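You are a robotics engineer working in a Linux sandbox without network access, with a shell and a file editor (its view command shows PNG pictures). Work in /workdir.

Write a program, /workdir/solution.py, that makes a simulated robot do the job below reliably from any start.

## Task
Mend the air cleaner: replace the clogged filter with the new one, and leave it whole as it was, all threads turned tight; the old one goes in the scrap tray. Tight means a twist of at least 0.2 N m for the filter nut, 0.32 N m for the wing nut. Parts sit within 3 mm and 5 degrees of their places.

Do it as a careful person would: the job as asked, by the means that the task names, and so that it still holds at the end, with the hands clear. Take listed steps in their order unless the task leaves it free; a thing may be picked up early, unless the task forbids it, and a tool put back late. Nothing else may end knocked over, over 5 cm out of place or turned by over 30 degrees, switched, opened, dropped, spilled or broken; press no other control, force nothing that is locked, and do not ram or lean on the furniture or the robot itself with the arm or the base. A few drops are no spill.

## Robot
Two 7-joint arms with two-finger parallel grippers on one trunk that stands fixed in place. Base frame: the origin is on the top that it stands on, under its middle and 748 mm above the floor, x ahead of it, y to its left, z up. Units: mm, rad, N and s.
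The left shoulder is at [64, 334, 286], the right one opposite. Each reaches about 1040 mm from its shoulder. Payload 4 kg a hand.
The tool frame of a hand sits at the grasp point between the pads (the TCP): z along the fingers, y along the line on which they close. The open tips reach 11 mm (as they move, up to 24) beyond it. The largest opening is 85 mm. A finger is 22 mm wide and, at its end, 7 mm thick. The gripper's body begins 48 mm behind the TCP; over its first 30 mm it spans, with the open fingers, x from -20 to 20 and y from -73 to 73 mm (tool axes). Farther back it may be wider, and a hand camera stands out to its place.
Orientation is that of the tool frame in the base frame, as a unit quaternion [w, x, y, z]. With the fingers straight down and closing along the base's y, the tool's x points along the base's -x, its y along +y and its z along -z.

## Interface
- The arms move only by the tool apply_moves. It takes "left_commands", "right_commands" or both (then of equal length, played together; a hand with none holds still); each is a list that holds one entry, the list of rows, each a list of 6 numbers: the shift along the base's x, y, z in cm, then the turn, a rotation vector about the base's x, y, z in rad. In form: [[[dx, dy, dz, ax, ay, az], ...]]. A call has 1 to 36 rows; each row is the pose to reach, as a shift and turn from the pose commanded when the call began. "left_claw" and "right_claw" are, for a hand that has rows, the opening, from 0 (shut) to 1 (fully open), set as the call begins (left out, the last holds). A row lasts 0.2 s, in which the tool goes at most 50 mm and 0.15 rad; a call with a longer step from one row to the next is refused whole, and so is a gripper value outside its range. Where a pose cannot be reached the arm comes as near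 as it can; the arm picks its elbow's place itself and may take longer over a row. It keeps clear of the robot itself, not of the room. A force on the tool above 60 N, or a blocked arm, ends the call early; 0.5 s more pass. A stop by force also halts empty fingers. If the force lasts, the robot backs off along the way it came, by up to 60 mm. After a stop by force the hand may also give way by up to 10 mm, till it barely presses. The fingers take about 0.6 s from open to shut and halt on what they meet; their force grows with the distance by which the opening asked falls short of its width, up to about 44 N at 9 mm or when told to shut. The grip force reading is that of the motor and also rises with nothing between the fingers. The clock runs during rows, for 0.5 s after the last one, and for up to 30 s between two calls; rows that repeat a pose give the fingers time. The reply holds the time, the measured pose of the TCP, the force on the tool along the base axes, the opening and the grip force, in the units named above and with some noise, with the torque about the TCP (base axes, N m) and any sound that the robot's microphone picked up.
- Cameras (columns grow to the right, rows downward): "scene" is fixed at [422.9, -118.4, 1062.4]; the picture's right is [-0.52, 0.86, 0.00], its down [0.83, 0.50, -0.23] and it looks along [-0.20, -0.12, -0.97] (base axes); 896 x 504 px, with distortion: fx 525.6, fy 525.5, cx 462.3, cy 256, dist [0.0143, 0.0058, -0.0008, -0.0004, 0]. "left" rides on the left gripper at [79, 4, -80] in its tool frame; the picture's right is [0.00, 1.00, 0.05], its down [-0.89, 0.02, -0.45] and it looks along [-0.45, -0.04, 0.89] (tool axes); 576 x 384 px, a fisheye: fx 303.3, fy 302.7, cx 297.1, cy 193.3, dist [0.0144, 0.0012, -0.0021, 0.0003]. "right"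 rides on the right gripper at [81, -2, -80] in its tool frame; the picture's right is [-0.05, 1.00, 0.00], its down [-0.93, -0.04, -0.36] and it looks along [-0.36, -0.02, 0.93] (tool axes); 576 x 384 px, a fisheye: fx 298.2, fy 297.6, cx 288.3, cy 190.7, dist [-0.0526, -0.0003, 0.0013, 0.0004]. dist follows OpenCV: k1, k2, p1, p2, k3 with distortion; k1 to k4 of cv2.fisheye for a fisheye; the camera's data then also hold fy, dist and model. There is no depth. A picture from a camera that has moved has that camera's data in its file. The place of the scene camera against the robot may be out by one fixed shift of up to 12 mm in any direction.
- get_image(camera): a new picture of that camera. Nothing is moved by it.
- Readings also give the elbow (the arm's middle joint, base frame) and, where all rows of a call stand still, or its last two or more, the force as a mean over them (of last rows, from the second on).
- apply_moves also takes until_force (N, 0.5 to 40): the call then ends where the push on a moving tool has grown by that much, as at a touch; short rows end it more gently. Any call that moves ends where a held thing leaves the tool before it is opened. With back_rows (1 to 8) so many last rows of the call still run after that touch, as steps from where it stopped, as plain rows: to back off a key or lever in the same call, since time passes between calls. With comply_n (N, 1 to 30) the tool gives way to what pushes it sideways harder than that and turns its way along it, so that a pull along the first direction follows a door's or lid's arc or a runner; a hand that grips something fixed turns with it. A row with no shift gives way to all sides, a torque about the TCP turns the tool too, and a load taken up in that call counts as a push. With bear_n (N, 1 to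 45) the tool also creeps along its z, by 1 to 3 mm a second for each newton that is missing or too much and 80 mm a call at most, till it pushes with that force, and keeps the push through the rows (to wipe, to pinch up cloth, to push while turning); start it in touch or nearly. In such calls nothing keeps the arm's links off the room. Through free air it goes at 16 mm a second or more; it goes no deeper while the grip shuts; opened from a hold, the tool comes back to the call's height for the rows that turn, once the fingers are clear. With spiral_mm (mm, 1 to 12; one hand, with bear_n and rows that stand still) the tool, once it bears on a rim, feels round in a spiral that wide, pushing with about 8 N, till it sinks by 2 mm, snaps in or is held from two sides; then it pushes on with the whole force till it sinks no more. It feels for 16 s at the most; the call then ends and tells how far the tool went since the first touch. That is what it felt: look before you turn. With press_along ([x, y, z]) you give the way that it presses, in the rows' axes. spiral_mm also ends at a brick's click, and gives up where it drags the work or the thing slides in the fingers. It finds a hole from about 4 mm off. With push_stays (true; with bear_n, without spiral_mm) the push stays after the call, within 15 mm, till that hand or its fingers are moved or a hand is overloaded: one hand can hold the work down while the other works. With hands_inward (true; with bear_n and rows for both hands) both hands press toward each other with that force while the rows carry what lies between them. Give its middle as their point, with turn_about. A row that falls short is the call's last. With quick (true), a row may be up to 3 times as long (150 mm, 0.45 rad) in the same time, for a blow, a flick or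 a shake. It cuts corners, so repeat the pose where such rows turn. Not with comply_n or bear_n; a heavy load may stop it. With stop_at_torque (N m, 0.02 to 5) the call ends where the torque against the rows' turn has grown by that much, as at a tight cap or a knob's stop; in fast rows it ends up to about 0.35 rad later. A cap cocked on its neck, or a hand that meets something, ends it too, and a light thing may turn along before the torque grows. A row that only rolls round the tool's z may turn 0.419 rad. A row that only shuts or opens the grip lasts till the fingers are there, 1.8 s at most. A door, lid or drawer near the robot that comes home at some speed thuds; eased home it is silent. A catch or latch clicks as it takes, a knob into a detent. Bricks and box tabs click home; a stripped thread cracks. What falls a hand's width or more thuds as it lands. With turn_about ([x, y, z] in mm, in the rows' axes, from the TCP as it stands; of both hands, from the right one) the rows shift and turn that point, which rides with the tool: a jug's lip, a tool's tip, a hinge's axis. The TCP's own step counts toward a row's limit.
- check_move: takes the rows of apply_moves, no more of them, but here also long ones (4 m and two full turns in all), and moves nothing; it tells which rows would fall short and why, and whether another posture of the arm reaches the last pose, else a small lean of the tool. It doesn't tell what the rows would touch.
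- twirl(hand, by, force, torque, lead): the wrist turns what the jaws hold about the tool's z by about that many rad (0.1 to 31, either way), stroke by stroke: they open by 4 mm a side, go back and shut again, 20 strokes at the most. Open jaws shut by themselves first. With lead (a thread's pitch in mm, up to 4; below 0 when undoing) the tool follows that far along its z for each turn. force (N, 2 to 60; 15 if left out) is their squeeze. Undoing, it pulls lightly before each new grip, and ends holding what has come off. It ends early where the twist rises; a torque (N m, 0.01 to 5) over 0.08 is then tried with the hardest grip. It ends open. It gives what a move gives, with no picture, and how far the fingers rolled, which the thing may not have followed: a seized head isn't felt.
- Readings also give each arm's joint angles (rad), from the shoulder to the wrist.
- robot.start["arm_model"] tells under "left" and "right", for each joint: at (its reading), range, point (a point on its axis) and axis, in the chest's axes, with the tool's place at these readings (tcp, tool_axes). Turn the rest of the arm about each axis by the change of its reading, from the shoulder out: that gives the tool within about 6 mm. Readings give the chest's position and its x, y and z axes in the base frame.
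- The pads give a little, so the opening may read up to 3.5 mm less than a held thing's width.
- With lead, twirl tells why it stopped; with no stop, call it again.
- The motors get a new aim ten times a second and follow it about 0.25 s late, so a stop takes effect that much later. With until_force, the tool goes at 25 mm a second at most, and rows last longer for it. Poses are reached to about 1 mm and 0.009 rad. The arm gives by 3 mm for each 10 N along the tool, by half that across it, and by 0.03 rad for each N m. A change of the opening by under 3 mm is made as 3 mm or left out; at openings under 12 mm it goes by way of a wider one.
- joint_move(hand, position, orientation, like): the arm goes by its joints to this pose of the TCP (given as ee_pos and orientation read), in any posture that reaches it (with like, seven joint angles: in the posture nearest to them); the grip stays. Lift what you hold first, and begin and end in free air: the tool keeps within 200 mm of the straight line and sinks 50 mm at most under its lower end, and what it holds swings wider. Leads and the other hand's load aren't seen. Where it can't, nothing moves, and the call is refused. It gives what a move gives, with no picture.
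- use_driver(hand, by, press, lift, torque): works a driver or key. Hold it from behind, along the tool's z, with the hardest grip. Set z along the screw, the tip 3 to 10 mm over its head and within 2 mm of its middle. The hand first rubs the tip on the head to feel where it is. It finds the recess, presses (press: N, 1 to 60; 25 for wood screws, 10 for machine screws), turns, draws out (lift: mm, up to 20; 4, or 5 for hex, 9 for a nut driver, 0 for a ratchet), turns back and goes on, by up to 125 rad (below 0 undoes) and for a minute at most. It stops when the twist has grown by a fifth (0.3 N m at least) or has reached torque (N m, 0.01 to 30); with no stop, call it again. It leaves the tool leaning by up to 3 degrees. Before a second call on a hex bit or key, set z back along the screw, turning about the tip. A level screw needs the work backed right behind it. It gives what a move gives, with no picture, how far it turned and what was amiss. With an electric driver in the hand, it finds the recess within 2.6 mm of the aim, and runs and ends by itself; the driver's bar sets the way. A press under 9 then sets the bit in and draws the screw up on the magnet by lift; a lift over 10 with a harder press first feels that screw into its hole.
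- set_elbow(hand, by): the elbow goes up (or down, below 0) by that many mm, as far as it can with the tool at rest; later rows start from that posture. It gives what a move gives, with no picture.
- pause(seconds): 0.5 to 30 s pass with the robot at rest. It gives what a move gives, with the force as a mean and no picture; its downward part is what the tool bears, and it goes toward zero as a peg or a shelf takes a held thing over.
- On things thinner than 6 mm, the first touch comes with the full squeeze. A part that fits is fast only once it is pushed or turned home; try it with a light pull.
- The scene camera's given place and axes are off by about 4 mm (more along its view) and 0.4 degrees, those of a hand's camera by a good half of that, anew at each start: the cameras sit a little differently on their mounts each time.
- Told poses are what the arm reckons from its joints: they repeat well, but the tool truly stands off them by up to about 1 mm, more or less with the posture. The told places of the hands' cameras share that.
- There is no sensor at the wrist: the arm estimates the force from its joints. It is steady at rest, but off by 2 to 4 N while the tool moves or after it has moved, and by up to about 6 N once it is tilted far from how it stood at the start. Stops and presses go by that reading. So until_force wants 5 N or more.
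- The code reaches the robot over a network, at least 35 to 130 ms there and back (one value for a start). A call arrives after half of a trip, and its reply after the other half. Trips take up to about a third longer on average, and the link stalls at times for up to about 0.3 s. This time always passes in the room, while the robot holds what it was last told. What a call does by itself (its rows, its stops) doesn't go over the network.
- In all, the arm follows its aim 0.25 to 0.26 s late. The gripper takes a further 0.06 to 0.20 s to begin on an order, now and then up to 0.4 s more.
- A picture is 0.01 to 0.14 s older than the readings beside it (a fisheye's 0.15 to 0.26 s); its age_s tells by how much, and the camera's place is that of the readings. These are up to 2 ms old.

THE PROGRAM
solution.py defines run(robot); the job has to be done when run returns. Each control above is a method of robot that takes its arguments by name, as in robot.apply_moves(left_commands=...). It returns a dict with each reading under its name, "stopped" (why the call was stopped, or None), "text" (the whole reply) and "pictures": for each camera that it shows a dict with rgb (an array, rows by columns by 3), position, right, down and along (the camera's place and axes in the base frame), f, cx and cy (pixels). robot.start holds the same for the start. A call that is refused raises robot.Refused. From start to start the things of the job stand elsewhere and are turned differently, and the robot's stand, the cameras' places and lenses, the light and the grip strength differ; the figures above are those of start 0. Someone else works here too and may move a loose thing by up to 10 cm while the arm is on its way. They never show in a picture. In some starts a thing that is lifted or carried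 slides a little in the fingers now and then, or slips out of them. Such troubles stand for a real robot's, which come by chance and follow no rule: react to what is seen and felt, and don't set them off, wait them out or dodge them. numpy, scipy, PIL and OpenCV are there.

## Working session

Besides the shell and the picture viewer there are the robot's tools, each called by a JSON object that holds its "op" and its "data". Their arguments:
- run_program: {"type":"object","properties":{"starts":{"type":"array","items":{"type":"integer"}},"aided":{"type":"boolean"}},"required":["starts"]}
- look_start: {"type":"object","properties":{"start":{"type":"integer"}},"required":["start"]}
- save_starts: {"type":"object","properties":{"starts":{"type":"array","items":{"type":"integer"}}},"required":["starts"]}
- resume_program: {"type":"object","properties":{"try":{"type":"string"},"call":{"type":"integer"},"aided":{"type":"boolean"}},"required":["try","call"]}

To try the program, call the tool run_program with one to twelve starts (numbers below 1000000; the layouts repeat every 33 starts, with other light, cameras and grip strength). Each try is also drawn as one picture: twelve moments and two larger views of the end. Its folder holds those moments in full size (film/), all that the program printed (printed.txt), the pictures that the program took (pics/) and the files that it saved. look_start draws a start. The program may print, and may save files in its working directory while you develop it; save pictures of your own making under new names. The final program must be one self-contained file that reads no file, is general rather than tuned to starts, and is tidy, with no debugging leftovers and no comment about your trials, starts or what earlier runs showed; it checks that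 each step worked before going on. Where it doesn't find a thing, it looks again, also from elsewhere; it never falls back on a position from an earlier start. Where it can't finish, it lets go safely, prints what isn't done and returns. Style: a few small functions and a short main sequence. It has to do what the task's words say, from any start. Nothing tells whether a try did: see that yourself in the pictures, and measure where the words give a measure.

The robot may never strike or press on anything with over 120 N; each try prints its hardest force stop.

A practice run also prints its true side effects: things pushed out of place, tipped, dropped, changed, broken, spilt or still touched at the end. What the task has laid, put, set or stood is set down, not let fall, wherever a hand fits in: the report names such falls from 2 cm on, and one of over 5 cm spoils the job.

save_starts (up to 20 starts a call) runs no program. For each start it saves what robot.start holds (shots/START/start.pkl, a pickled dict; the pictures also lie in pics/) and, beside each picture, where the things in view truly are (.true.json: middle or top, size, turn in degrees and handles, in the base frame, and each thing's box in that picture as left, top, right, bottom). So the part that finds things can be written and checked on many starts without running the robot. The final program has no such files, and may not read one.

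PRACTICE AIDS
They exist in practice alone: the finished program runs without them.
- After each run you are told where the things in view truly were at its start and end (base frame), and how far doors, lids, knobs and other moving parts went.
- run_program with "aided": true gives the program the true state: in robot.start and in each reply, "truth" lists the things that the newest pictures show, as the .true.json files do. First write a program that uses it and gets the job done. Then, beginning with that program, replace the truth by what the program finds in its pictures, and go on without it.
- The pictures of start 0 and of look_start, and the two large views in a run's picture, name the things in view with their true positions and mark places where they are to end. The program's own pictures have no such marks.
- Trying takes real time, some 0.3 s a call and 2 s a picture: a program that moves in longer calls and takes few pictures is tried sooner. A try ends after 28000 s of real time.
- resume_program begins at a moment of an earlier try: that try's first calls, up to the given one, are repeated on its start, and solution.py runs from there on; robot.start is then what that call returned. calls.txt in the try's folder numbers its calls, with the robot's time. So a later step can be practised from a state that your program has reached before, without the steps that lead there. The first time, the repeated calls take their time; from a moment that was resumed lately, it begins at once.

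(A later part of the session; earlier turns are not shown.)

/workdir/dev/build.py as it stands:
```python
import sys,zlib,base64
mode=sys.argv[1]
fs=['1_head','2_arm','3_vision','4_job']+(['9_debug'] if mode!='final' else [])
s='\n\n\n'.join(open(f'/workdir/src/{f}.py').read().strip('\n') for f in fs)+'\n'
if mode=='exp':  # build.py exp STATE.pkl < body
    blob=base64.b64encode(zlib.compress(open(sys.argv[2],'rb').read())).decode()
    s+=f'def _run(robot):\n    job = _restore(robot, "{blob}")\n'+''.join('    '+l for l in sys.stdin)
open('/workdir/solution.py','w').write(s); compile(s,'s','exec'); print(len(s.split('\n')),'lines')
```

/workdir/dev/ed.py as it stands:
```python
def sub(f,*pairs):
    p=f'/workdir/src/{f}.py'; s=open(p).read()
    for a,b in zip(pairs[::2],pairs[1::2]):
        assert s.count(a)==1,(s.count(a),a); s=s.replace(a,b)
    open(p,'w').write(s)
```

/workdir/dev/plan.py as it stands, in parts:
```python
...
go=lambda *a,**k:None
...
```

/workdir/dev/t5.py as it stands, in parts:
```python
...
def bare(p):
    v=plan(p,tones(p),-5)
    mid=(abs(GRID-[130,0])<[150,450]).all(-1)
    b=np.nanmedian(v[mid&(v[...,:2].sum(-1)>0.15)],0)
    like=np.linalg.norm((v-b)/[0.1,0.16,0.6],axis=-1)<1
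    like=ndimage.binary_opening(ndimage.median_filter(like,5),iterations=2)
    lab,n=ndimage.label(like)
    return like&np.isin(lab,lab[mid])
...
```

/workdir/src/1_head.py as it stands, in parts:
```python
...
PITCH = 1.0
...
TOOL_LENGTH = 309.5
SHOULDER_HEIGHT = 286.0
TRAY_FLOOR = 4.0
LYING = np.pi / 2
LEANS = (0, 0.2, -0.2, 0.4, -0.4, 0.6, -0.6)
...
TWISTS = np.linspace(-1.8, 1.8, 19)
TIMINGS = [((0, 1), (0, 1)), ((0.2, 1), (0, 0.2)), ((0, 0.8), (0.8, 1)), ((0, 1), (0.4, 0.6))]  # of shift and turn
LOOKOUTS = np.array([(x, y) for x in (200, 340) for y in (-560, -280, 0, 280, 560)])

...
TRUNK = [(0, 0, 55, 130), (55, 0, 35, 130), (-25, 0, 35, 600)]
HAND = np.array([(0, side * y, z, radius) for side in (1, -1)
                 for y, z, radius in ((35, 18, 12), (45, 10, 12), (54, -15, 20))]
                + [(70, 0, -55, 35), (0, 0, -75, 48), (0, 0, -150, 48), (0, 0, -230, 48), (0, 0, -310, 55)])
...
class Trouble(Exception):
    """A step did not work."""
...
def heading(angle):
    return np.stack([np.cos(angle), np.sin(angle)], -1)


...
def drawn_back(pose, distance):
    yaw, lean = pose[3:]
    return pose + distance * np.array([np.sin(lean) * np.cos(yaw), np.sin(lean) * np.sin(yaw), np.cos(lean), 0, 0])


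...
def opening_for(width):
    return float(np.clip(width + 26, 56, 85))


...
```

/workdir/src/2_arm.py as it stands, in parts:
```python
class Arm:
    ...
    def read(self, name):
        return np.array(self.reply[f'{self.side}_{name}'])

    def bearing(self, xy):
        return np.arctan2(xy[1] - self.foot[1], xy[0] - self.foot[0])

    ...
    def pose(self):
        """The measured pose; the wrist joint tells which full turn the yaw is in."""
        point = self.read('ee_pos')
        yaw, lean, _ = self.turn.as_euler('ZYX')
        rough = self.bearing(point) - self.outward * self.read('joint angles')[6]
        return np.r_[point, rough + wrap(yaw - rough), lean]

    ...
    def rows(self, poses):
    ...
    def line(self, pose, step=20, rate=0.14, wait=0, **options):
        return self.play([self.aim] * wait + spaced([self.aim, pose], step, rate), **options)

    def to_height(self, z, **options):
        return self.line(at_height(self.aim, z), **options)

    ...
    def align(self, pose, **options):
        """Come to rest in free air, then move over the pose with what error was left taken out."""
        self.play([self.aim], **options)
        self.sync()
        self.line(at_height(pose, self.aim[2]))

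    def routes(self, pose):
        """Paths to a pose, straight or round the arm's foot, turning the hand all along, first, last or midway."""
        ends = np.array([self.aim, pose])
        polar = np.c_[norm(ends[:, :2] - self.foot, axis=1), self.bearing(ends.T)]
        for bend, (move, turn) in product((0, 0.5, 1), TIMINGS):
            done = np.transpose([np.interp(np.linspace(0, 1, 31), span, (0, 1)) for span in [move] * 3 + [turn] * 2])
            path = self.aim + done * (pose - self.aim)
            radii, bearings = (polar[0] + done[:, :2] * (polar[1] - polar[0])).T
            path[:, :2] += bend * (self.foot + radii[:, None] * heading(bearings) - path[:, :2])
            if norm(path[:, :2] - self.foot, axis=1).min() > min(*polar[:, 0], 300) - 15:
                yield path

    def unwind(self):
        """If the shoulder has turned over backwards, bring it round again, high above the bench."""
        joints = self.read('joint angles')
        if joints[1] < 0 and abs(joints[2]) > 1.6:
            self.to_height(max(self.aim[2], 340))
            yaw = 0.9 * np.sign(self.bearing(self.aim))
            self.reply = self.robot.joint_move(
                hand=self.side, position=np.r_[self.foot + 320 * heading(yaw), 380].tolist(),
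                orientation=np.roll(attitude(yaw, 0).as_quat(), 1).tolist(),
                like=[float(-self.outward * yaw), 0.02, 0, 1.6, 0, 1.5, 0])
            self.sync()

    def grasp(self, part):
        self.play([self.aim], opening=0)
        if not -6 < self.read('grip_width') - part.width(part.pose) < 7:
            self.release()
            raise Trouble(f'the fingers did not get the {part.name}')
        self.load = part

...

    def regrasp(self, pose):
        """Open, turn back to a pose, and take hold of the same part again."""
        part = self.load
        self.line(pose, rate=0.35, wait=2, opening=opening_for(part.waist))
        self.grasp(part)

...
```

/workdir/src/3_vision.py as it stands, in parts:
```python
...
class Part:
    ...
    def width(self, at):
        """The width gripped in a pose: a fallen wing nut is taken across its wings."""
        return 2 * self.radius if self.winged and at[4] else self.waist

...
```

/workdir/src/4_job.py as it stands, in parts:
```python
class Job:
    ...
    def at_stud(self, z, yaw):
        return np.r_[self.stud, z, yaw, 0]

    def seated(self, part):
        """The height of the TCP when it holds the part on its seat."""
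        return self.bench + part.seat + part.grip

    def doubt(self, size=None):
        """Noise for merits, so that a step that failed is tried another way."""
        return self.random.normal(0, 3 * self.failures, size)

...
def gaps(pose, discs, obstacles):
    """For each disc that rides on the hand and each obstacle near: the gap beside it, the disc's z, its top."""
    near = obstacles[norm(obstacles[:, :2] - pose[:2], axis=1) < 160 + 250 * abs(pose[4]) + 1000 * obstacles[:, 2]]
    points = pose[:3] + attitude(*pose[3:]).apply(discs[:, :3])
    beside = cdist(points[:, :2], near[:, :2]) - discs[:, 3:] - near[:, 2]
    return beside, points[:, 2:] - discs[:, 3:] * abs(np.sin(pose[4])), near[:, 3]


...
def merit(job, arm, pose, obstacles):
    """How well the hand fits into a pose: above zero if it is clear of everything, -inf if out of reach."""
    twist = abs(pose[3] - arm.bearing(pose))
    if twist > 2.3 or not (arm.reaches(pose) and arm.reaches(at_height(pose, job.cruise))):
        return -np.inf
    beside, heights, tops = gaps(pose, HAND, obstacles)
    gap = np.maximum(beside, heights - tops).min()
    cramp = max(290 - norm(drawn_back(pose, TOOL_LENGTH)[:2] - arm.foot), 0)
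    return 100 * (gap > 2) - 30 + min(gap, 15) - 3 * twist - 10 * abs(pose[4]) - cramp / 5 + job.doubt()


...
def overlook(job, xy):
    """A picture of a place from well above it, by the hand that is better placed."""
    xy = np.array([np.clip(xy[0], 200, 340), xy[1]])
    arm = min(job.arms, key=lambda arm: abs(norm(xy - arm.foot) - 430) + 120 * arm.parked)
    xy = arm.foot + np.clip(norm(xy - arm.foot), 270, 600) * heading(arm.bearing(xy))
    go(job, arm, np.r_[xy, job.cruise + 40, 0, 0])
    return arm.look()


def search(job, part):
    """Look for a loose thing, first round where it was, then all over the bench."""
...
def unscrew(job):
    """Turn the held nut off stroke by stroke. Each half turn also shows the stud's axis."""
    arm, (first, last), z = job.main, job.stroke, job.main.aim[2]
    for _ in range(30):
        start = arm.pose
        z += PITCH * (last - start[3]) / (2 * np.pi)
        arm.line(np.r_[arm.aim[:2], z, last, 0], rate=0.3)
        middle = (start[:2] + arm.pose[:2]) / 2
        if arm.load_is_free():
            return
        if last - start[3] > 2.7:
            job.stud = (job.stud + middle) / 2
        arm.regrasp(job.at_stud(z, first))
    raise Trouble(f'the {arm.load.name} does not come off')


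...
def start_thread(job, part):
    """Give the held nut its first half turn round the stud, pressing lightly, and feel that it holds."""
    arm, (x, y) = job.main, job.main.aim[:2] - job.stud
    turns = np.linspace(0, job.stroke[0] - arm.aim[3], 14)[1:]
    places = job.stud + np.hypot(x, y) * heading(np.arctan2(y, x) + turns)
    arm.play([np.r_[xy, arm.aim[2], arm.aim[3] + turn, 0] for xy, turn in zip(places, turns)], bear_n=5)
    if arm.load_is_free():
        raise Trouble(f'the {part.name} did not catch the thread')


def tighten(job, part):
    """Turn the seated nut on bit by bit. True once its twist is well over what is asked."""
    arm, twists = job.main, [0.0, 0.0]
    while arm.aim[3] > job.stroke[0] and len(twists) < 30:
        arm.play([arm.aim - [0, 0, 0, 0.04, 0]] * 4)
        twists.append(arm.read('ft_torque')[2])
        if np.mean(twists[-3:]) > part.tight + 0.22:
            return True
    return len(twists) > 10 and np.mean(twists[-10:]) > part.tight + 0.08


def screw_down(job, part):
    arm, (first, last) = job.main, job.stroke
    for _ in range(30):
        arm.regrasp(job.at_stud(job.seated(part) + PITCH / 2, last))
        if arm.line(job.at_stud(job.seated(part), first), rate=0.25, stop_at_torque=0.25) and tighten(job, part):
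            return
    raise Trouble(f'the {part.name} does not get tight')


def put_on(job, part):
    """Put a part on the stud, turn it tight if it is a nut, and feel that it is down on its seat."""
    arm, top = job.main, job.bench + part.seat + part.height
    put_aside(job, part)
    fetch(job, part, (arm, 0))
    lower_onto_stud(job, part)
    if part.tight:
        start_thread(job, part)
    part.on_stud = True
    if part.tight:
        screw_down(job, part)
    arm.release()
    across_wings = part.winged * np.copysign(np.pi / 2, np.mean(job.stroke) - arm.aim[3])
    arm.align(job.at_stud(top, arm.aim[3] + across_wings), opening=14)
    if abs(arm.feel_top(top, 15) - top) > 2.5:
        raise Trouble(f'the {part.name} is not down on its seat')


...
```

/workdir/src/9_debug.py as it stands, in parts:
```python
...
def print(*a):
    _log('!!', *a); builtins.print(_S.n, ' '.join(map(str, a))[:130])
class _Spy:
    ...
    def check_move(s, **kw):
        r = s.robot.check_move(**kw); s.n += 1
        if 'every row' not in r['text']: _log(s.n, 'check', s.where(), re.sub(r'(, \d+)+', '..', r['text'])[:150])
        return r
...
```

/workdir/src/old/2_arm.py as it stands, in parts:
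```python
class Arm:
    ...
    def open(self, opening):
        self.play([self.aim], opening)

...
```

```bash
cd /workdir/dev && python - <<'E'
from ed import sub
s=open('../src/2_arm.py').read()
a=s.index('    def routes(self'); b=s.index('    def unwind')
s=s[:a]+'''    def routes(self, pose):
        """Paths to a pose, straight or round the arm's foot; the hand turns all along, first, last, or at both ends."""
        ends = np.array([self.aim, pose])
        polar = np.c_[norm(ends[:, :2] - self.foot, axis=1), self.bearing(ends.T)]
        radii, bearings = np.linspace(*polar, 24).T
        attitudes = [ends[:, 3:], ends[[1, 1], 3:], ends[[0, 0], 3:], np.c_[polar[:, 1], [0, 0]], np.zeros((2, 2))]
        for bend, on_the_way in product((0, 0.5, 1), attitudes):
            path = np.linspace(*np.c_[ends[:, :3], on_the_way], 24)
            path[:, :2] += bend * (self.foot + radii[:, None] * heading(bearings) - path[:, :2])
            if norm(path[:, :2] - self.foot, axis=1).min() > min(*radii, CRAMPED) - 15:
                yield np.r_[np.linspace(self.aim, path[0], 5), path[1:-1], np.linspace(path[-1], pose, 5)]

'''+s[b:]
open('../src/2_arm.py','w').write(s)
sub('1_head','TIMINGS = [((0, 1), (0, 1)), ((0.2, 1), (0, 0.2)), ((0, 0.8), (0.8, 1)), ((0, 1), (0.4, 0.6))]  # of shift and turn\n','',
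'TRAY_FLOOR = 4.0\n',"CRAMPED = 295.0                 # with the wrist nearer to the arm's foot, the shoulder may turn over\nTRAY_FLOOR = 4.0\n")
sub('2_arm',"part.width(part.pose) < 7:","part.width(part.pose) < 12:",
'''    def regrasp(self, pose):
        """Open, turn back to a pose, and take hold of the same part again."""
        part = self.load
''','''    def regrasp(self, part, pose):
        """Open, turn back to a pose, and take hold of the part again."""
''')
s=open('../src/4_job.py').read()
a=s.index('def tighten('); b=s.index('def put_on(')
s=s[:a]+'''def screw_down(job, part):
    """Run the nut down; where it drags, go on bit by bit until its twist has stayed well over what is asked."""
    arm, (first, last) = job.main, job.stroke
    z, excess = job.seated(part) + 1.5, 0
    arm.align(job.at_stud(z, first), opening=opening_for(part.waist))
    for _ in range(30):
        arm.regrasp(part, job.at_stud(z + PITCH / 2, last))
        drags = excess or arm.line(job.at_stud(z, first), rate=0.25, stop_at_torque=0.3)
        while drags and arm.aim[3] > first + 0.05:
            arm.line(arm.aim - [0, 0, 0, 0.12, 0])
            excess = max(0, excess + arm.read('ft_torque')[2] - part.tight - 0.1)
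            if excess > 1.2:
                return
    raise Trouble(f'the {part.name} does not get tight')


'''+s[b:]
open('../src/4_job.py','w').write(s)
sub('4_job','arm.regrasp(job.at_stud(z, first))','arm.regrasp(part, job.at_stud(z, first))',
'''bear_n=5)
    if arm.load_is_free''','''bear_n=5)
    arm.to_height(arm.aim[2] + 2)
    if arm.load_is_free''',
'''    cramp = max(290 - norm(drawn_back(pose, TOOL_LENGTH)[:2] - arm.foot), 0)
    return 100 * (gap > 2) - 30 + min(gap, 15) - 3 * twist - 10 * abs(pose[4]) - cramp / 5 + job.doubt()''',
'''    cramp = max(CRAMPED - norm(drawn_back(pose, TOOL_LENGTH)[:2] - arm.foot), 0)
    ease = min(gap, 15) - 3 * twist - 10 * abs(pose[4]) - cramp / 5
    return 25 + ease - 100 * (gap < 2) - 45 * (cramp > 0) + job.doubt()''',
'above zero if it is clear of everything, -inf','above zero if it is clear and not cramped, -inf',
'np.clip(norm(xy - arm.foot), 270, 600)','np.clip(norm(xy - arm.foot), 320, 600)')
E
python plan.py 011,012,013 | cut -d' ' -f1,2,8- | sed 's/.*\] [-0-9.]* [-0-9.]* //'; cd ..; python dev/build.py exp runs/018_start120/state_39.pkl <<'E'
arm = job.arms[0]; job.bare[:] = True
for a in job.arms: a.parked = False
go(job, arm, np.array([280., 0, 220, -1, 0]), opening=85)
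for name, c, ob in (('column', job.arms[1].foot, np.array([(*job.arms[1].foot, 50, 600)])), ('trunk', np.zeros(2), np.array(TRUNK, float))):
    for z in (26, 64, 140):
        out = []
        for ang in (0.2, 1.2):
            for twist in (-1.6, 0, 1.6):
                for lean in (0, -0.3):
                    P = [np.r_[c + r * heading(ang), z, arm.bearing(c + r * heading(ang)) + twist, lean] for r in np.linspace(240, 40, 34)]
                    t = robot.robot.check_move(**arm.rows(P))['text']; m = re.search(r'\(row (\d+): ([^;]*)', t)
                    if not m: out.append('ok'); continue
                    b, h, tp = gaps(P[int(m[1]) - 1], HAND, ob)
                    out.append(f"{np.maximum(b, h - tp).min():.0f}" + ('' if 'meet' in m[2] else '?') + ('^' if m[1] == '1' else ''))
        builtins.print(name, z, *out)
E
```

```text
0 l 0.0 -0.03 tray:r0.0/31 clo:r0.0/40 new:r0.2/38 new:l0.0/40 14
tray:l0.0/38 clo:l0.0/40 new:l0.2/37 new:r0.0/40 18
11 l 0.0 -0.01 tray:r0.0/37 clo:r0.0/40 new:l0.0/37 17
tray:l0.2/34 clo:l0.2/38 new:r0.0/40 13
22 l 0.0 0.0 tray:l-0.4/28 clo:l-0.4/32 new:r0.0/40 new:l0.0/40 17
tray:l0.0/38 clo:l0.0/40 new:l0.4/36 new:r0.0/40 17
tray:r0.2/28 clo:r0.2/37 new:r0.0/39 new:l0.0/40 10
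tray:l0.0/36 new:r0.0/40 new:l0.0/40 11
3 r 0.0 -0.07 tray:l0.0/31 clo:l0.0/40 new:r0.0/30 15
4 r 0.0 -0.02 tray:l0.0/36 clo:l0.0/40 new:r0.0/39 13
tray:r0.0/31 clo:r0.0/40 new:r0.0/40 new:l0.0/40 9
12 l 0.0 0.0 tray:r0.0/28 clo:r0.0/40 new:l0.0/39 9
tray:l0.2/26 clo:l0.2/38 new:r0.0/40 5
23 r 0.0 -0.02 tray:r0.0/35 new:l0.4/36 new:r0.0/40 9
tray:r0.0/31 new:r0.0/40 11
13 r 0.0 -0.03 tray:l0.4/26 clo:l0.4/36 new:l0.0/40 new:r0.0/40 9
17 r 0.0 0.03 tray:l0.0/38 clo:l0.0/40 new:r-0.2/38 new:r0.0/40 12
21 r 0.0 -0.01 tray:r-0.2/28 clo:r-0.2/38 new:l-0.4/36 new:r0.0/40 14
30 l 0.0 -0.04 tray:l-0.2/-76 clo:l-0.2/33 new:r0.0/40 new:l0.0/40 10
31 r 0.0 -0.02 tray:l0.0/34 clo:l0.0/40 new:r0.0/40 13
1098 lines
```

{"op": "resume_program", "data": {"try": "018_start120", "call": 20}}

```text
start 120: the program ran to its end; ended at 44 s after 76 calls; force stops 0; side effects: none; picture: runs/023_start120/film.png
truly, at the start (base frame, mm): new filter middle [144.0, -246.0, 24.0], turned -70.0 degrees; filter cover middle [216.0, 90.0, 85.0], turned 89.0 degrees; wing nut middle [216.0, 90.0, 139.0], turned 89.0 degrees; cleaner scrap top [250.0, 388.0, -1.0], turned 93.0 degrees
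truly, at the end (base frame, mm): new filter middle [144.0, -246.0, 24.0], turned -70.0 degrees; filter cover middle [216.0, 90.0, 85.0], turned 89.0 degrees; wing nut middle [216.0, 90.0, 139.0], turned 89.0 degrees; cleaner scrap top [250.0, 388.0, -1.0], turned 93.0 degrees; scrap tray middle [250.0, 388.0, 12.0], turned 93.0 degrees
column 26 -6 -17 7 7 2 -4 3 0 -10 -20 5 8
column 64 -6 -17 7 7 2 -22 3 0 -4 -20 5 8
column 140 -6 -17 13 7 32 34 3 0 2 -9 5 14
trunk 26 -49 -47 -41 29? -29 -50 119?^ 124?^ 93?^ 110?^ 123?^ 103?^
trunk 64 -20 -36 -34 -37 -23 -62 119?^ 124?^ 93?^ 110?^ 123?^ 110?^
trunk 140 -37 -51 -13 -17 -25 -78 119?^ 124?^ 93?^ 110?^ 123?^ 110?^
END cpu 1
```

```bash
cd /workdir; wc -l src/*.py; cat src/1_head.py src/2_arm.py
```

```text
  100 src/1_head.py
  160 src/2_arm.py
  226 src/3_vision.py
  526 src/4_job.py
   60 src/9_debug.py
 1072 total
"""Replace the air cleaner's clogged filter.

Units are mm, rad, N and N m. The pose of a hand is [x, y, z, yaw, lean]: the yaw is the heading of
the tool's x, the lean a turn about the line on which the fingers close. The pose of a part is
[x, y, z, yaw, tilt, roll]: its middle, the heading and angle of its tilt, and a turn about its axis.
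"""
import re
from collections import namedtuple
from itertools import product

import cv2
import numpy as np
from numpy.linalg import norm
from scipy import ndimage
from scipy.spatial.distance import cdist
from scipy.spatial.transform import Rotation

TRIES = 6
PITCH = 1.0
STUD_HEIGHT = 151.5
TOOL_LENGTH = 309.5
SHOULDER_HEIGHT = 286.0
CRAMPED = 295.0                 # with the wrist nearer to the arm's foot, the shoulder may turn over
TRAY_FLOOR = 4.0
LYING = np.pi / 2
LEANS = (0, 0.2, -0.2, 0.4, -0.4, 0.6, -0.6)
TURN_OVER = (0.6, -0.92)        # leans at which a fallen part is taken and set down again
TWISTS = np.linspace(-1.8, 1.8, 19)
LOOKOUTS = np.array([(x, y) for x in (200, 340) for y in (-560, -280, 0, 280, 560)])

CELL = 5
BENCH_GRID = np.dstack(np.mgrid[-200:600:CELL, -850:850:CELL]).astype(float)
BENCH_MIDDLE = (abs(BENCH_GRID - [140, 0]) < [150, 500]).all(-1)

# The robot's trunk as upright cylinders (x, y, radius, top); the open hand with its camera as
# discs in the tool frame (x, y, z, radius).
TRUNK = [(0, 0, 55, 130), (55, 0, 35, 130), (-25, 0, 35, 600)]
HAND = np.array([(0, side * y, z, radius) for side in (1, -1)
                 for y, z, radius in ((35, 18, 12), (45, 10, 12), (54, -15, 20))]
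                + [(70, 0, -55, 35), (0, 0, -75, 48), (0, 0, -150, 48), (0, 0, -230, 48), (0, 0, -310, 55)])

# Outlines (radius, z) at nominal size, from the lower hole round the outside to the upper one.
COVER = [(38, 0), (41, 0), (41, 62.8), (23.5, 75), (22.4, 94), (4, 94)]
FILTER = [(13, 0), (28, 0), (28, 5), (28, 55), (28, 60), (4.6, 60)]
NUT = [(4.6, 0), (7.5, 0), (7.5, 3.5), (13.1, 3.5), (13.1, 16), (4.6, 16)]
HUB = [(4.8, 0), (8.8, 0), (8.8, 16.4), (3.5, 16.4)]
TRAY = [(88, 0), (88, 36)]

# Pairs of blocks: half thickness, inner and outer distance from the axis, bottom, top.
WINGS = (3.1, 9, 21.8, 3.5, 20)
OPEN_PADS = (10.8, 42.6, 49.3, 0, 35.5)

# A way to hold a part: how good it is, the hand's pose, and the lean at which to set the part down.
Hold = namedtuple('Hold', 'merit arm pose end_lean')


class Trouble(Exception):
    """A step did not work."""


def wrap(angle, period=2 * np.pi):
    return (angle + period / 2) % period - period / 2


def heading(angle):
    return np.stack([np.cos(angle), np.sin(angle)], -1)


def attitude(yaw, lean):
    return Rotation.from_euler('ZYX', [yaw, lean, np.pi])


def at_height(pose, z):
    return np.r_[pose[:2], z, pose[3:]]


def drawn_back(pose, distance):
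    yaw, lean = pose[3:]
    return pose + distance * np.array([np.sin(lean) * np.cos(yaw), np.sin(lean) * np.sin(yaw), np.cos(lean), 0, 0])


def tip_depth(opening, lean=0):
    """How far the fingertips reach below the TCP."""
    return (24 - (opening - 10) ** 2 / 440) * np.cos(lean) + 11 * abs(np.sin(lean))


def opening_for(width):
    return float(np.clip(width + 26, 56, 85))


def within(xy, distance):
    return norm(BENCH_GRID - xy[:2], axis=-1) < distance


def spaced(path, step, rate=0.14):
    """Poses along a path after its first, at most a step and a turn of rate apart."""
    ways = np.diff(path, axis=0)
    clock = np.r_[0, np.cumsum(np.maximum(norm(ways[:, :3], axis=1) / step, norm(ways[:, 3:], axis=1) / rate))]
    ticks = np.linspace(0, clock[-1], int(clock[-1]) + 2)[1:]
    return list(np.transpose([np.interp(ticks, clock, column) for column in np.transpose(path)]))
class Arm:
    """One arm. It keeps track of the commanded pose, to which all rows are relative."""

    def __init__(self, robot, side):
        self.robot, self.side, self.reply = robot, side, robot.start
        self.foot = np.array(robot.start['arm_model'][side]['point'][0][:2])
        self.outward = np.sign(self.foot[1])
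        self.camera_errors = []  # tool frame
        self.load = None         # the part in the fingers
        self.cargo = None        # points of that part, tool frame
        self.hold = None         # how it was taken
        self.parked = False
        self.sync()

    def read(self, name):
        return np.array(self.reply[f'{self.side}_{name}'])

    def bearing(self, xy):
        return np.arctan2(xy[1] - self.foot[1], xy[0] - self.foot[0])

    @property
    def turn(self):
        return Rotation.from_quat(np.roll(self.read('orientation'), -1))

    @property
    def pose(self):
        """The measured pose; the wrist joint tells which full turn the yaw is in."""
        point = self.read('ee_pos')
        yaw, lean, _ = self.turn.as_euler('ZYX')
        rough = self.bearing(point) - self.outward * self.read('joint angles')[6]
        return np.r_[point, rough + wrap(yaw - rough), lean]

    def sync(self):
        self.aim, self.aim_turn = self.pose, self.turn

    def reaches(self, pose):
        return 255 < norm(drawn_back(pose, TOOL_LENGTH)[:3] - [*self.foot, SHOULDER_HEIGHT]) < 710

    def rows(self, poses):
        rows = []
        for pose in poses:
            turn = (attitude(*pose[3:]) * self.aim_turn.inv()).as_rotvec()
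            if abs(turn[2] - (pose[3] - self.aim[3])) > np.pi:
                turn *= 1 - 2 * np.pi / norm(turn)
            rows.append(np.r_[(pose[:3] - self.aim[:3]) / 10, turn].tolist())
        return {f'{self.side}_commands': [rows]}

    def count_reachable(self, poses):
        """How many of the poses the arm can go through, one after the other."""
        short = re.search(r'row (\d+)', self.robot.check_move(**self.rows(poses))['text'])
        return int(short[1]) - 1 if short else len(poses)

    def play(self, poses, opening=None, **options):
        """Go through the poses. True if a touch or a twist that was asked for ended the move."""
        if len(poses) > 36:
            return self.play(poses[:36], opening, **options) or self.play(poses[36:], **options)
        if opening is not None:
            options[f'{self.side}_claw'] = opening / 85
            self.load = None
        width = self.read('grip_width')
        self.reply = self.robot.apply_moves(**self.rows(poses), **options)
        self.aim, self.aim_turn = np.array(poses[-1]), attitude(*poses[-1][3:])
        stop = self.reply['stopped'] or ('out of reach' if 'out of reach' in self.reply['text'] else '')
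        if "row's line" in stop:
            self.aim[2] = self.pose[2]
        elif stop or 'bear_n' in options:
            self.sync()
        if self.load and ('left the tool' in stop or self.read('grip_width') < width - 10):
            part, self.load = self.load, None
            part.pose[:2], part.lost = self.aim[:2], not part.on_stud
            raise Trouble(f'the {part.name} slipped out of the hand')
        if stop and 'asked' not in stop and 'spiral_mm' not in options:
            raise Trouble(f'the {self.side} arm stopped: {stop}')
        return bool(stop)

    def line(self, pose, step=20, rate=0.14, wait=0, **options):
        return self.play([self.aim] * wait + spaced([self.aim, pose], step, rate), **options)

    def to_height(self, z, **options):
        return self.line(at_height(self.aim, z), **options)

    def touch(self, z):
        """Feel the way to a height. True if something was met."""
        return self.to_height(z, step=4, until_force=7)

    def align(self, pose, **options):
        """Come to rest in free air, then move over the pose with what error was left taken out."""
        self.play([self.aim], **options)
        self.sync()
        self.line(at_height(pose, self.aim[2]))

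    def routes(self, pose):
        """Paths to a pose, straight or round the arm's foot; the hand turns all along, first, last, or at both ends."""
        ends = np.array([self.aim, pose])
        polar = np.c_[norm(ends[:, :2] - self.foot, axis=1), self.bearing(ends.T)]
        radii, bearings = np.linspace(*polar, 24).T
        attitudes = [ends[:, 3:], ends[[1, 1], 3:], ends[[0, 0], 3:], np.c_[polar[:, 1], [0, 0]], np.zeros((2, 2))]
        for bend, on_the_way in product((0, 0.5, 1), attitudes):
            path = np.linspace(*np.c_[ends[:, :3], on_the_way], 24)
            path[:, :2] += bend * (self.foot + radii[:, None] * heading(bearings) - path[:, :2])
            if norm(path[:, :2] - self.foot, axis=1).min() > min(*radii, CRAMPED) - 15:
                yield np.r_[np.linspace(self.aim, path[0], 5), path[1:-1], np.linspace(path[-1], pose, 5)]

    def unwind(self):
        """If the shoulder has turned over backwards, bring it round again, high above the bench."""
        joints = self.read('joint angles')
        if joints[1] < 0 and abs(joints[2]) > 1.6:
            self.to_height(max(self.aim[2], 340))
            yaw = 0.9 * np.sign(self.bearing(self.aim))
            self.reply = self.robot.joint_move(
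                hand=self.side, position=np.r_[self.foot + 320 * heading(yaw), 380].tolist(),
                orientation=np.roll(attitude(yaw, 0).as_quat(), 1).tolist(),
                like=[float(-self.outward * yaw), 0.02, 0, 1.6, 0, 1.5, 0])
            self.sync()

    def grasp(self, part):
        self.play([self.aim], opening=0)
        if not -6 < self.read('grip_width') - part.width(part.pose) < 12:
            self.release()
            raise Trouble(f'the fingers did not get the {part.name}')
        self.load = part

    def carry(self, hold):
        """From now on the load goes with the hand."""
        self.hold, self.load.on_stud = hold, False
        self.cargo = self.turn.inv().apply(self.load.points() - self.pose[:3])

    def regrasp(self, part, pose):
        """Open, turn back to a pose, and take hold of the part again."""
        self.line(pose, rate=0.35, wait=2, opening=opening_for(part.waist))
        self.grasp(part)

    def release(self):
        """Open the fingers and draw the hand back."""
        self.play([self.aim], opening=opening_for(self.read('grip_width')))
        self.line(drawn_back(self.aim, 45))

    def feel_top(self, expected, margin):
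        """The height of the surface under the fingertips."""
        depth = tip_depth(self.read('grip_width'))
        self.to_height(expected + depth + margin)
        if not self.touch(expected + depth - margin):
            raise Trouble('nothing was felt where a surface should be')
        top = self.pose[2] - depth
        self.to_height(self.aim[2] + 30)
        return top

    def load_is_free(self):
        """Pull lightly at the held nut, to feel whether a thread holds it."""
        before = self.pose[2]
        self.to_height(before + 4)
        return self.pose[2] > before + 2.5

    def look(self):
        """Open the hand and take a picture; the finger pads in it show where the camera truly sits."""
        self.play([self.aim], opening=85)
        view = View(self.robot.get_image(camera=self.side)['pictures'][self.side])
        self.camera_errors.append(self.turn.inv().apply(camera_error(view, self.pose)))
        view.eye -= self.turn.apply(np.median(self.camera_errors, 0))
        return view
```

```bash
cd /workdir; cat src/3_vision.py
```

```text
def lathe(outline):
    """A round solid, as a stack of rings."""
    return [np.array([np.c_[radius * heading(np.arange(24) * np.pi / 12), np.full(24, z)] for radius, z in outline])]


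def block_pair(half, inner, outer, *levels):
    """Two blocks opposite each other along y, as stacks of rings."""
    corners = np.array([(half, inner), (half, outer), (-half, outer), (-half, inner)])
    return [np.array([np.c_[side * corners, np.full(4, z)] for z in levels]) for side in (1, -1)]


def mesh_edges(rings):
    """Short pieces of the edges of a stack of rings: middle, span, both faces' normals, weight, is-a-ring."""
    after = np.roll(rings, -1, 1)
    normals = np.cross(after[:-1] - rings[1:], after[1:] - rings[:-1])
    normals /= norm(normals, axis=-1, keepdims=True)
    cap = np.broadcast_to([0, 0, 1], normals[:1].shape)
    pieces = []
    for edges, is_ring in (([rings, after, np.r_[-cap, normals], np.r_[normals, cap]], True),
                           ([rings[:-1], rings[1:], normals, np.roll(normals, 1, 1)], False)):
        for start, end, one, other in np.stack(edges, 2).reshape(-1, 4, 3):
            count = int(norm(end - start) / np.ptp(rings) * 5) + 1
            span = (end - start) / count
            in_end_face = one[2] * other[2] > 0.99
            if is_ring or not in_end_face:
                pieces += [np.r_[start + span * (k + 0.5), span, one, other, 3 if in_end_face else 1, is_ring]
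                           for k in range(count)]
    return pieces


class Part:
    """A loose thing: its shape and colour, and where it was last known to be."""

    def __init__(self, name, colour, solids, waist=0, seat=0, tight=0):
        self.name, self.colour, self.tight, self.winged = name, colour, tight, len(solids) > 1
        self.edges = np.float32([piece for solid in solids for piece in mesh_edges(solid)])
        self.nominal = np.array([*self.edges[:, 1:3].max(0), waist, seat])
        self.edges[:, 2] -= self.nominal[1] / 2
        self.pose = np.zeros(6)
        self.on_stud = self.lost = False
        self.resize(1.0)

    def resize(self, scale):
        """Set the measures; the waist is the width gripped, the seat the foot's height on the stud."""
        self.scale = scale
        self.radius, self.height, self.waist, self.seat = self.nominal * scale
        self.grip = max(self.height + 4, 26)                         # height of the TCP over the foot
        self.flank = self.waist / 2 if self.winged else self.radius  # height of the axis when it lies

    def width(self, at):
        """The width gripped in a pose: a fallen wing nut is taken across its wings."""
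        return 2 * self.radius if self.winged and at[4] else self.waist

    def grip_pose(self, at, yaw, lean):
        """The pose of a hand that holds the part, near its upper end, as it rests in a pose."""
        if at[4] == LYING:
            xy = at[:2] + (0 if self.tight else self.height / 2 - 8) * heading(at[3])
            z, floor = at[2] + 11, at[2] - self.flank
        else:
            xy, floor = at[:2], at[2] - self.height / 2
            z = floor + self.grip
        z = max(z, floor + tip_depth(self.width(at), lean) + 1)
        return np.array([*xy + 17 * np.sin(lean) * heading(yaw), z, yaw, lean])

    def points(self):
        return self.pose[:3] + Rotation.from_euler('ZYZ', self.pose[3:]).apply(self.edges[:, :3] * self.scale)

    def cylinder(self):
        points = self.points()
        return *self.pose[:2], norm(points[:, :2] - self.pose[:2], axis=1).max(), points[:, 2].max()

    def rests(self):
        """Upright, upside down and on its side: for each, the rows (height of the middle, yaw, tilt, roll)."""
        yaws = np.arange(24) * np.pi / 12
        ends = [[(self.height / 2, yaw, tilt, 0) for yaw in yaws[:12 if self.winged else 1]] for tilt in (0, np.pi)]
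        rolls = (-0.27, 0.27) if self.winged else (0,)
        return ends + [[(self.flank, yaw, LYING, roll) for yaw in yaws for roll in rolls]]


def is_red(red, yellow, light, bench):
    return (red > 0.5) & (yellow < red - 0.1)


def is_orange(red, yellow, light, bench):
    return (red > bench[0] + 0.13) & (yellow > 0) | is_brass(red, yellow, light, bench)


def is_brass(red, yellow, light, bench):
    return (yellow > bench[1] + 0.1) & (yellow > red - 0.05)


def is_dark(red, yellow, light, bench):
    return (light < bench[2] - 0.35) & (red < 0.3) & (yellow < 0.3)


def is_dull(red, yellow, light, bench):
    return (light < bench[2] + 0.1) & (abs(red - 0.2) < 0.3)


def is_blue(red, yellow, light, bench):
    return (red < -0.12) & (red + yellow < -0.45)


class View:
    """A picture of a hand camera."""

    def __init__(self, picture):
        self.picture = picture
        self.eye = np.float32(picture['position'])
        self.axes = np.float32([picture['right'], picture['down'], picture['along']])
        red, green, blue = cv2.split(np.log(cv2.GaussianBlur(np.float32(picture['rgb']), (0, 0), 1) + 8))
        self.tones = np.dstack([red - green, green - blue, red])  # redness, yellowness, lightness
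        middle = self.plan(self.tones, 0)[BENCH_MIDDLE]
        self.bench_tone = np.median(np.r_[middle[middle[:, :2].sum(1) > 0.15], self.tones[100, ::20]], 0)
        self.fields = {}

    def project(self, points):
        x, y, z = np.moveaxis(np.float32(points - self.eye) @ self.axes.T, -1, 0)
        off_axis = np.hypot(x, y) + 1e-6
        angle = np.arctan2(off_axis, z)
        bent = angle / off_axis * np.polyval(np.float32([*self.picture['dist'][::-1], 1]), angle ** 2)
        return np.stack([x * bent * self.picture['f'] + self.picture['cx'],
                         y * bent * self.picture['fy'] + self.picture['cy']], -1, dtype=np.float32)

    def plan(self, image, z):
        """The image laid onto BENCH_GRID at a height; zero where the camera does not see."""
        points = np.dstack([BENCH_GRID, np.full(BENCH_GRID.shape[:2], z)])
        return cv2.remap(np.float32(image), self.project(points), None, cv2.INTER_LINEAR)

    def coloured(self, part):
        """The pixels that could belong to the part."""
        return np.uint8(part.colour(*cv2.split(self.tones), self.bench_tone))

    def edges(self, part, blur):
        """Directions of the edges beside the part's colour, as vectors of twice their angle."""
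        blur = max(1, round(blur * self.picture['f'] / max(self.eye[2] - part.pose[2], 100)))
        if (part, blur) not in self.fields:
            soft = cv2.GaussianBlur(np.log(np.float32(self.picture['rgb']) + 25), (0, 0), blur)
            down, right = np.gradient(soft, axis=(0, 1))
            doubled = ((right + 1j * down) ** 2).sum(-1)
            doubled /= abs(doubled) + (0.05 / blur ** 0.7) ** 2
            doubled *= cv2.dilate(self.coloured(part), np.ones((2 * blur + 5,) * 2))
            self.fields[part, blur] = np.float32(np.dstack([doubled.real, doubled.imag]))
        return self.fields[part, blur]

    def match(self, part, poses, blur):
        """For each pose of the part, the share of its visible edges that the picture shows."""
        turns = np.float32(Rotation.from_euler('ZYZ', poses[:, 3:]).as_matrix())
        points, spans = part.edges[:, :3] * part.scale, part.edges[:, 3:6] * part.scale
        eyes = np.einsum('ni,nij->nj', self.eye - poses[:, :3], turns)
        one, other = (eyes @ normals.T > (points * normals).sum(1)
                      for normals in (part.edges[:, 6:9], part.edges[:, 9:12]))
        weights = ((one != other) | (one & (part.edges[:, 13] > 0))) * part.edges[:, 12]
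        used = weights.any(0)
        start, end = (self.project((points + spans * half)[used] @ turns.transpose(0, 2, 1) + poses[:, None, :3])
                      for half in (-0.05, 0.05))
        u, v = np.moveaxis(end - start, -1, 0)
        length = np.hypot(u, v) + 1e-6
        seen = cv2.remap(self.edges(part, blur), (start + end) / 2, None, cv2.INTER_LINEAR)
        along = (seen[..., 0] * (v * v - u * u) - seen[..., 1] * 2 * u * v) / length
        return (along * weights[:, used]).sum(1) / (length * weights[:, used]).sum(1)

    def bare_bench(self):
        """The cells of BENCH_GRID that show the bench's own smooth colour."""
        tones = self.plan(self.tones, 0)
        alike = norm((tones - self.bench_tone) / [0.1, 0.16, 0.6], axis=-1) < 1
        smooth = norm(np.gradient(tones[..., 2] - tones[..., :2].sum(-1)), axis=0) < 0.12
        alike = ndimage.binary_opening(ndimage.median_filter(alike, 5) & smooth, iterations=2)
        patches = ndimage.label(alike)[0]
        alike &= np.bincount(patches[BENCH_MIDDLE], minlength=patches.max() + 1)[patches] > 200
        stains = ndimage.label(~alike)[0]
        return alike | (np.bincount(stains.ravel())[stains] < 70)


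def scores(views, part, poses, blur):
    """How well each pose of the part agrees with the two views that show it best."""
    batches = np.array_split(poses, len(poses) // 400 + 1)
    each = [np.concatenate([view.match(part, batch, blur) for batch in batches]) for view in views]
    return np.sort(each, axis=0)[-2:].mean(0)


def refine(views, part, poses, free):
    """Climb from the likeliest poses along the free coordinates; returns the best score and pose."""
    poses = poses[np.argsort(-scores(views, part, poses, 2))[:12]]
    moves = np.diag([1, 1, 1, *[1 / part.radius] * 3])[free]
    moves = np.r_[np.zeros((1, 6)), moves, -moves]
    for step, blur in ((2, 2), (1, 1), (0.4, 0.5), (0.15, 0.5)):
        for _ in range(2 * len(free)):
            tried = poses[:, None] + step * moves
            merit = scores(views, part, tried.reshape(-1, 6), blur).reshape(len(poses), -1)
            poses = tried[np.arange(len(poses)), merit.argmax(1)]
    return merit.max(), poses[merit.max(1).argmax()]


def fit(views, part, region, floor, rests):
    """The best score and pose of the part resting on the floor (a height for each cell) in a region."""
    size = int(2 * part.radius / CELL)
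    hints = [ndimage.uniform_filter(view.plan(view.coloured(part), floor + part.height / 2), size) for view in views]
    cells = region & (np.sort(hints, axis=0)[-2:].min(0) > 0.08)
    places = np.c_[BENCH_GRID[cells], floor[cells], np.zeros((cells.sum(), 3))]
    best = 0, part.pose
    for rest in rests if cells.any() else []:
        poses = (places[:, None] + np.pad(rest, ((0, 0), (2, 0)))).reshape(-1, 6)
        score, pose = refine(views, part, poses, [0, 1, 3] if len(rest) > 1 else [0, 1])
        if score > best[0] + 0.02:
            best = score, pose
    return best


def find_tray(views, tray, bench):
    """The tray is the largest patch of blue. True if it was seen."""
    blue = np.sort([view.plan(view.coloured(tray), bench + 25) for view in views], axis=0)[-2:].min(0) > 0.5
    patches = ndimage.label(ndimage.binary_closing(blue, iterations=2))[0]
    counts = np.bincount(patches.ravel(), minlength=2)[1:]
    if counts.max() * CELL ** 2 < 6000:
        return False
    tray.pose[:3] = *cv2.minAreaRect(np.float32(BENCH_GRID[patches == counts.argmax() + 1]))[0], bench + 18
    return True


def camera_error(view, hand):
    """How far from their true place the pads of the open hand appear."""
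    pads = Part('finger pads', lambda red, *_: np.ones_like(red), block_pair(*OPEN_PADS))
    pads.pose = np.r_[drawn_back(hand, 10), 0]
    shifts = np.mgrid[-12:13:2, -12:13:2, -16:17:4].reshape(3, -1).T
    return refine([view], pads, pads.pose + np.pad(shifts, ((0, 0), (0, 3))), [0, 1, 2])[1][:3] - pads.pose[:3]
```

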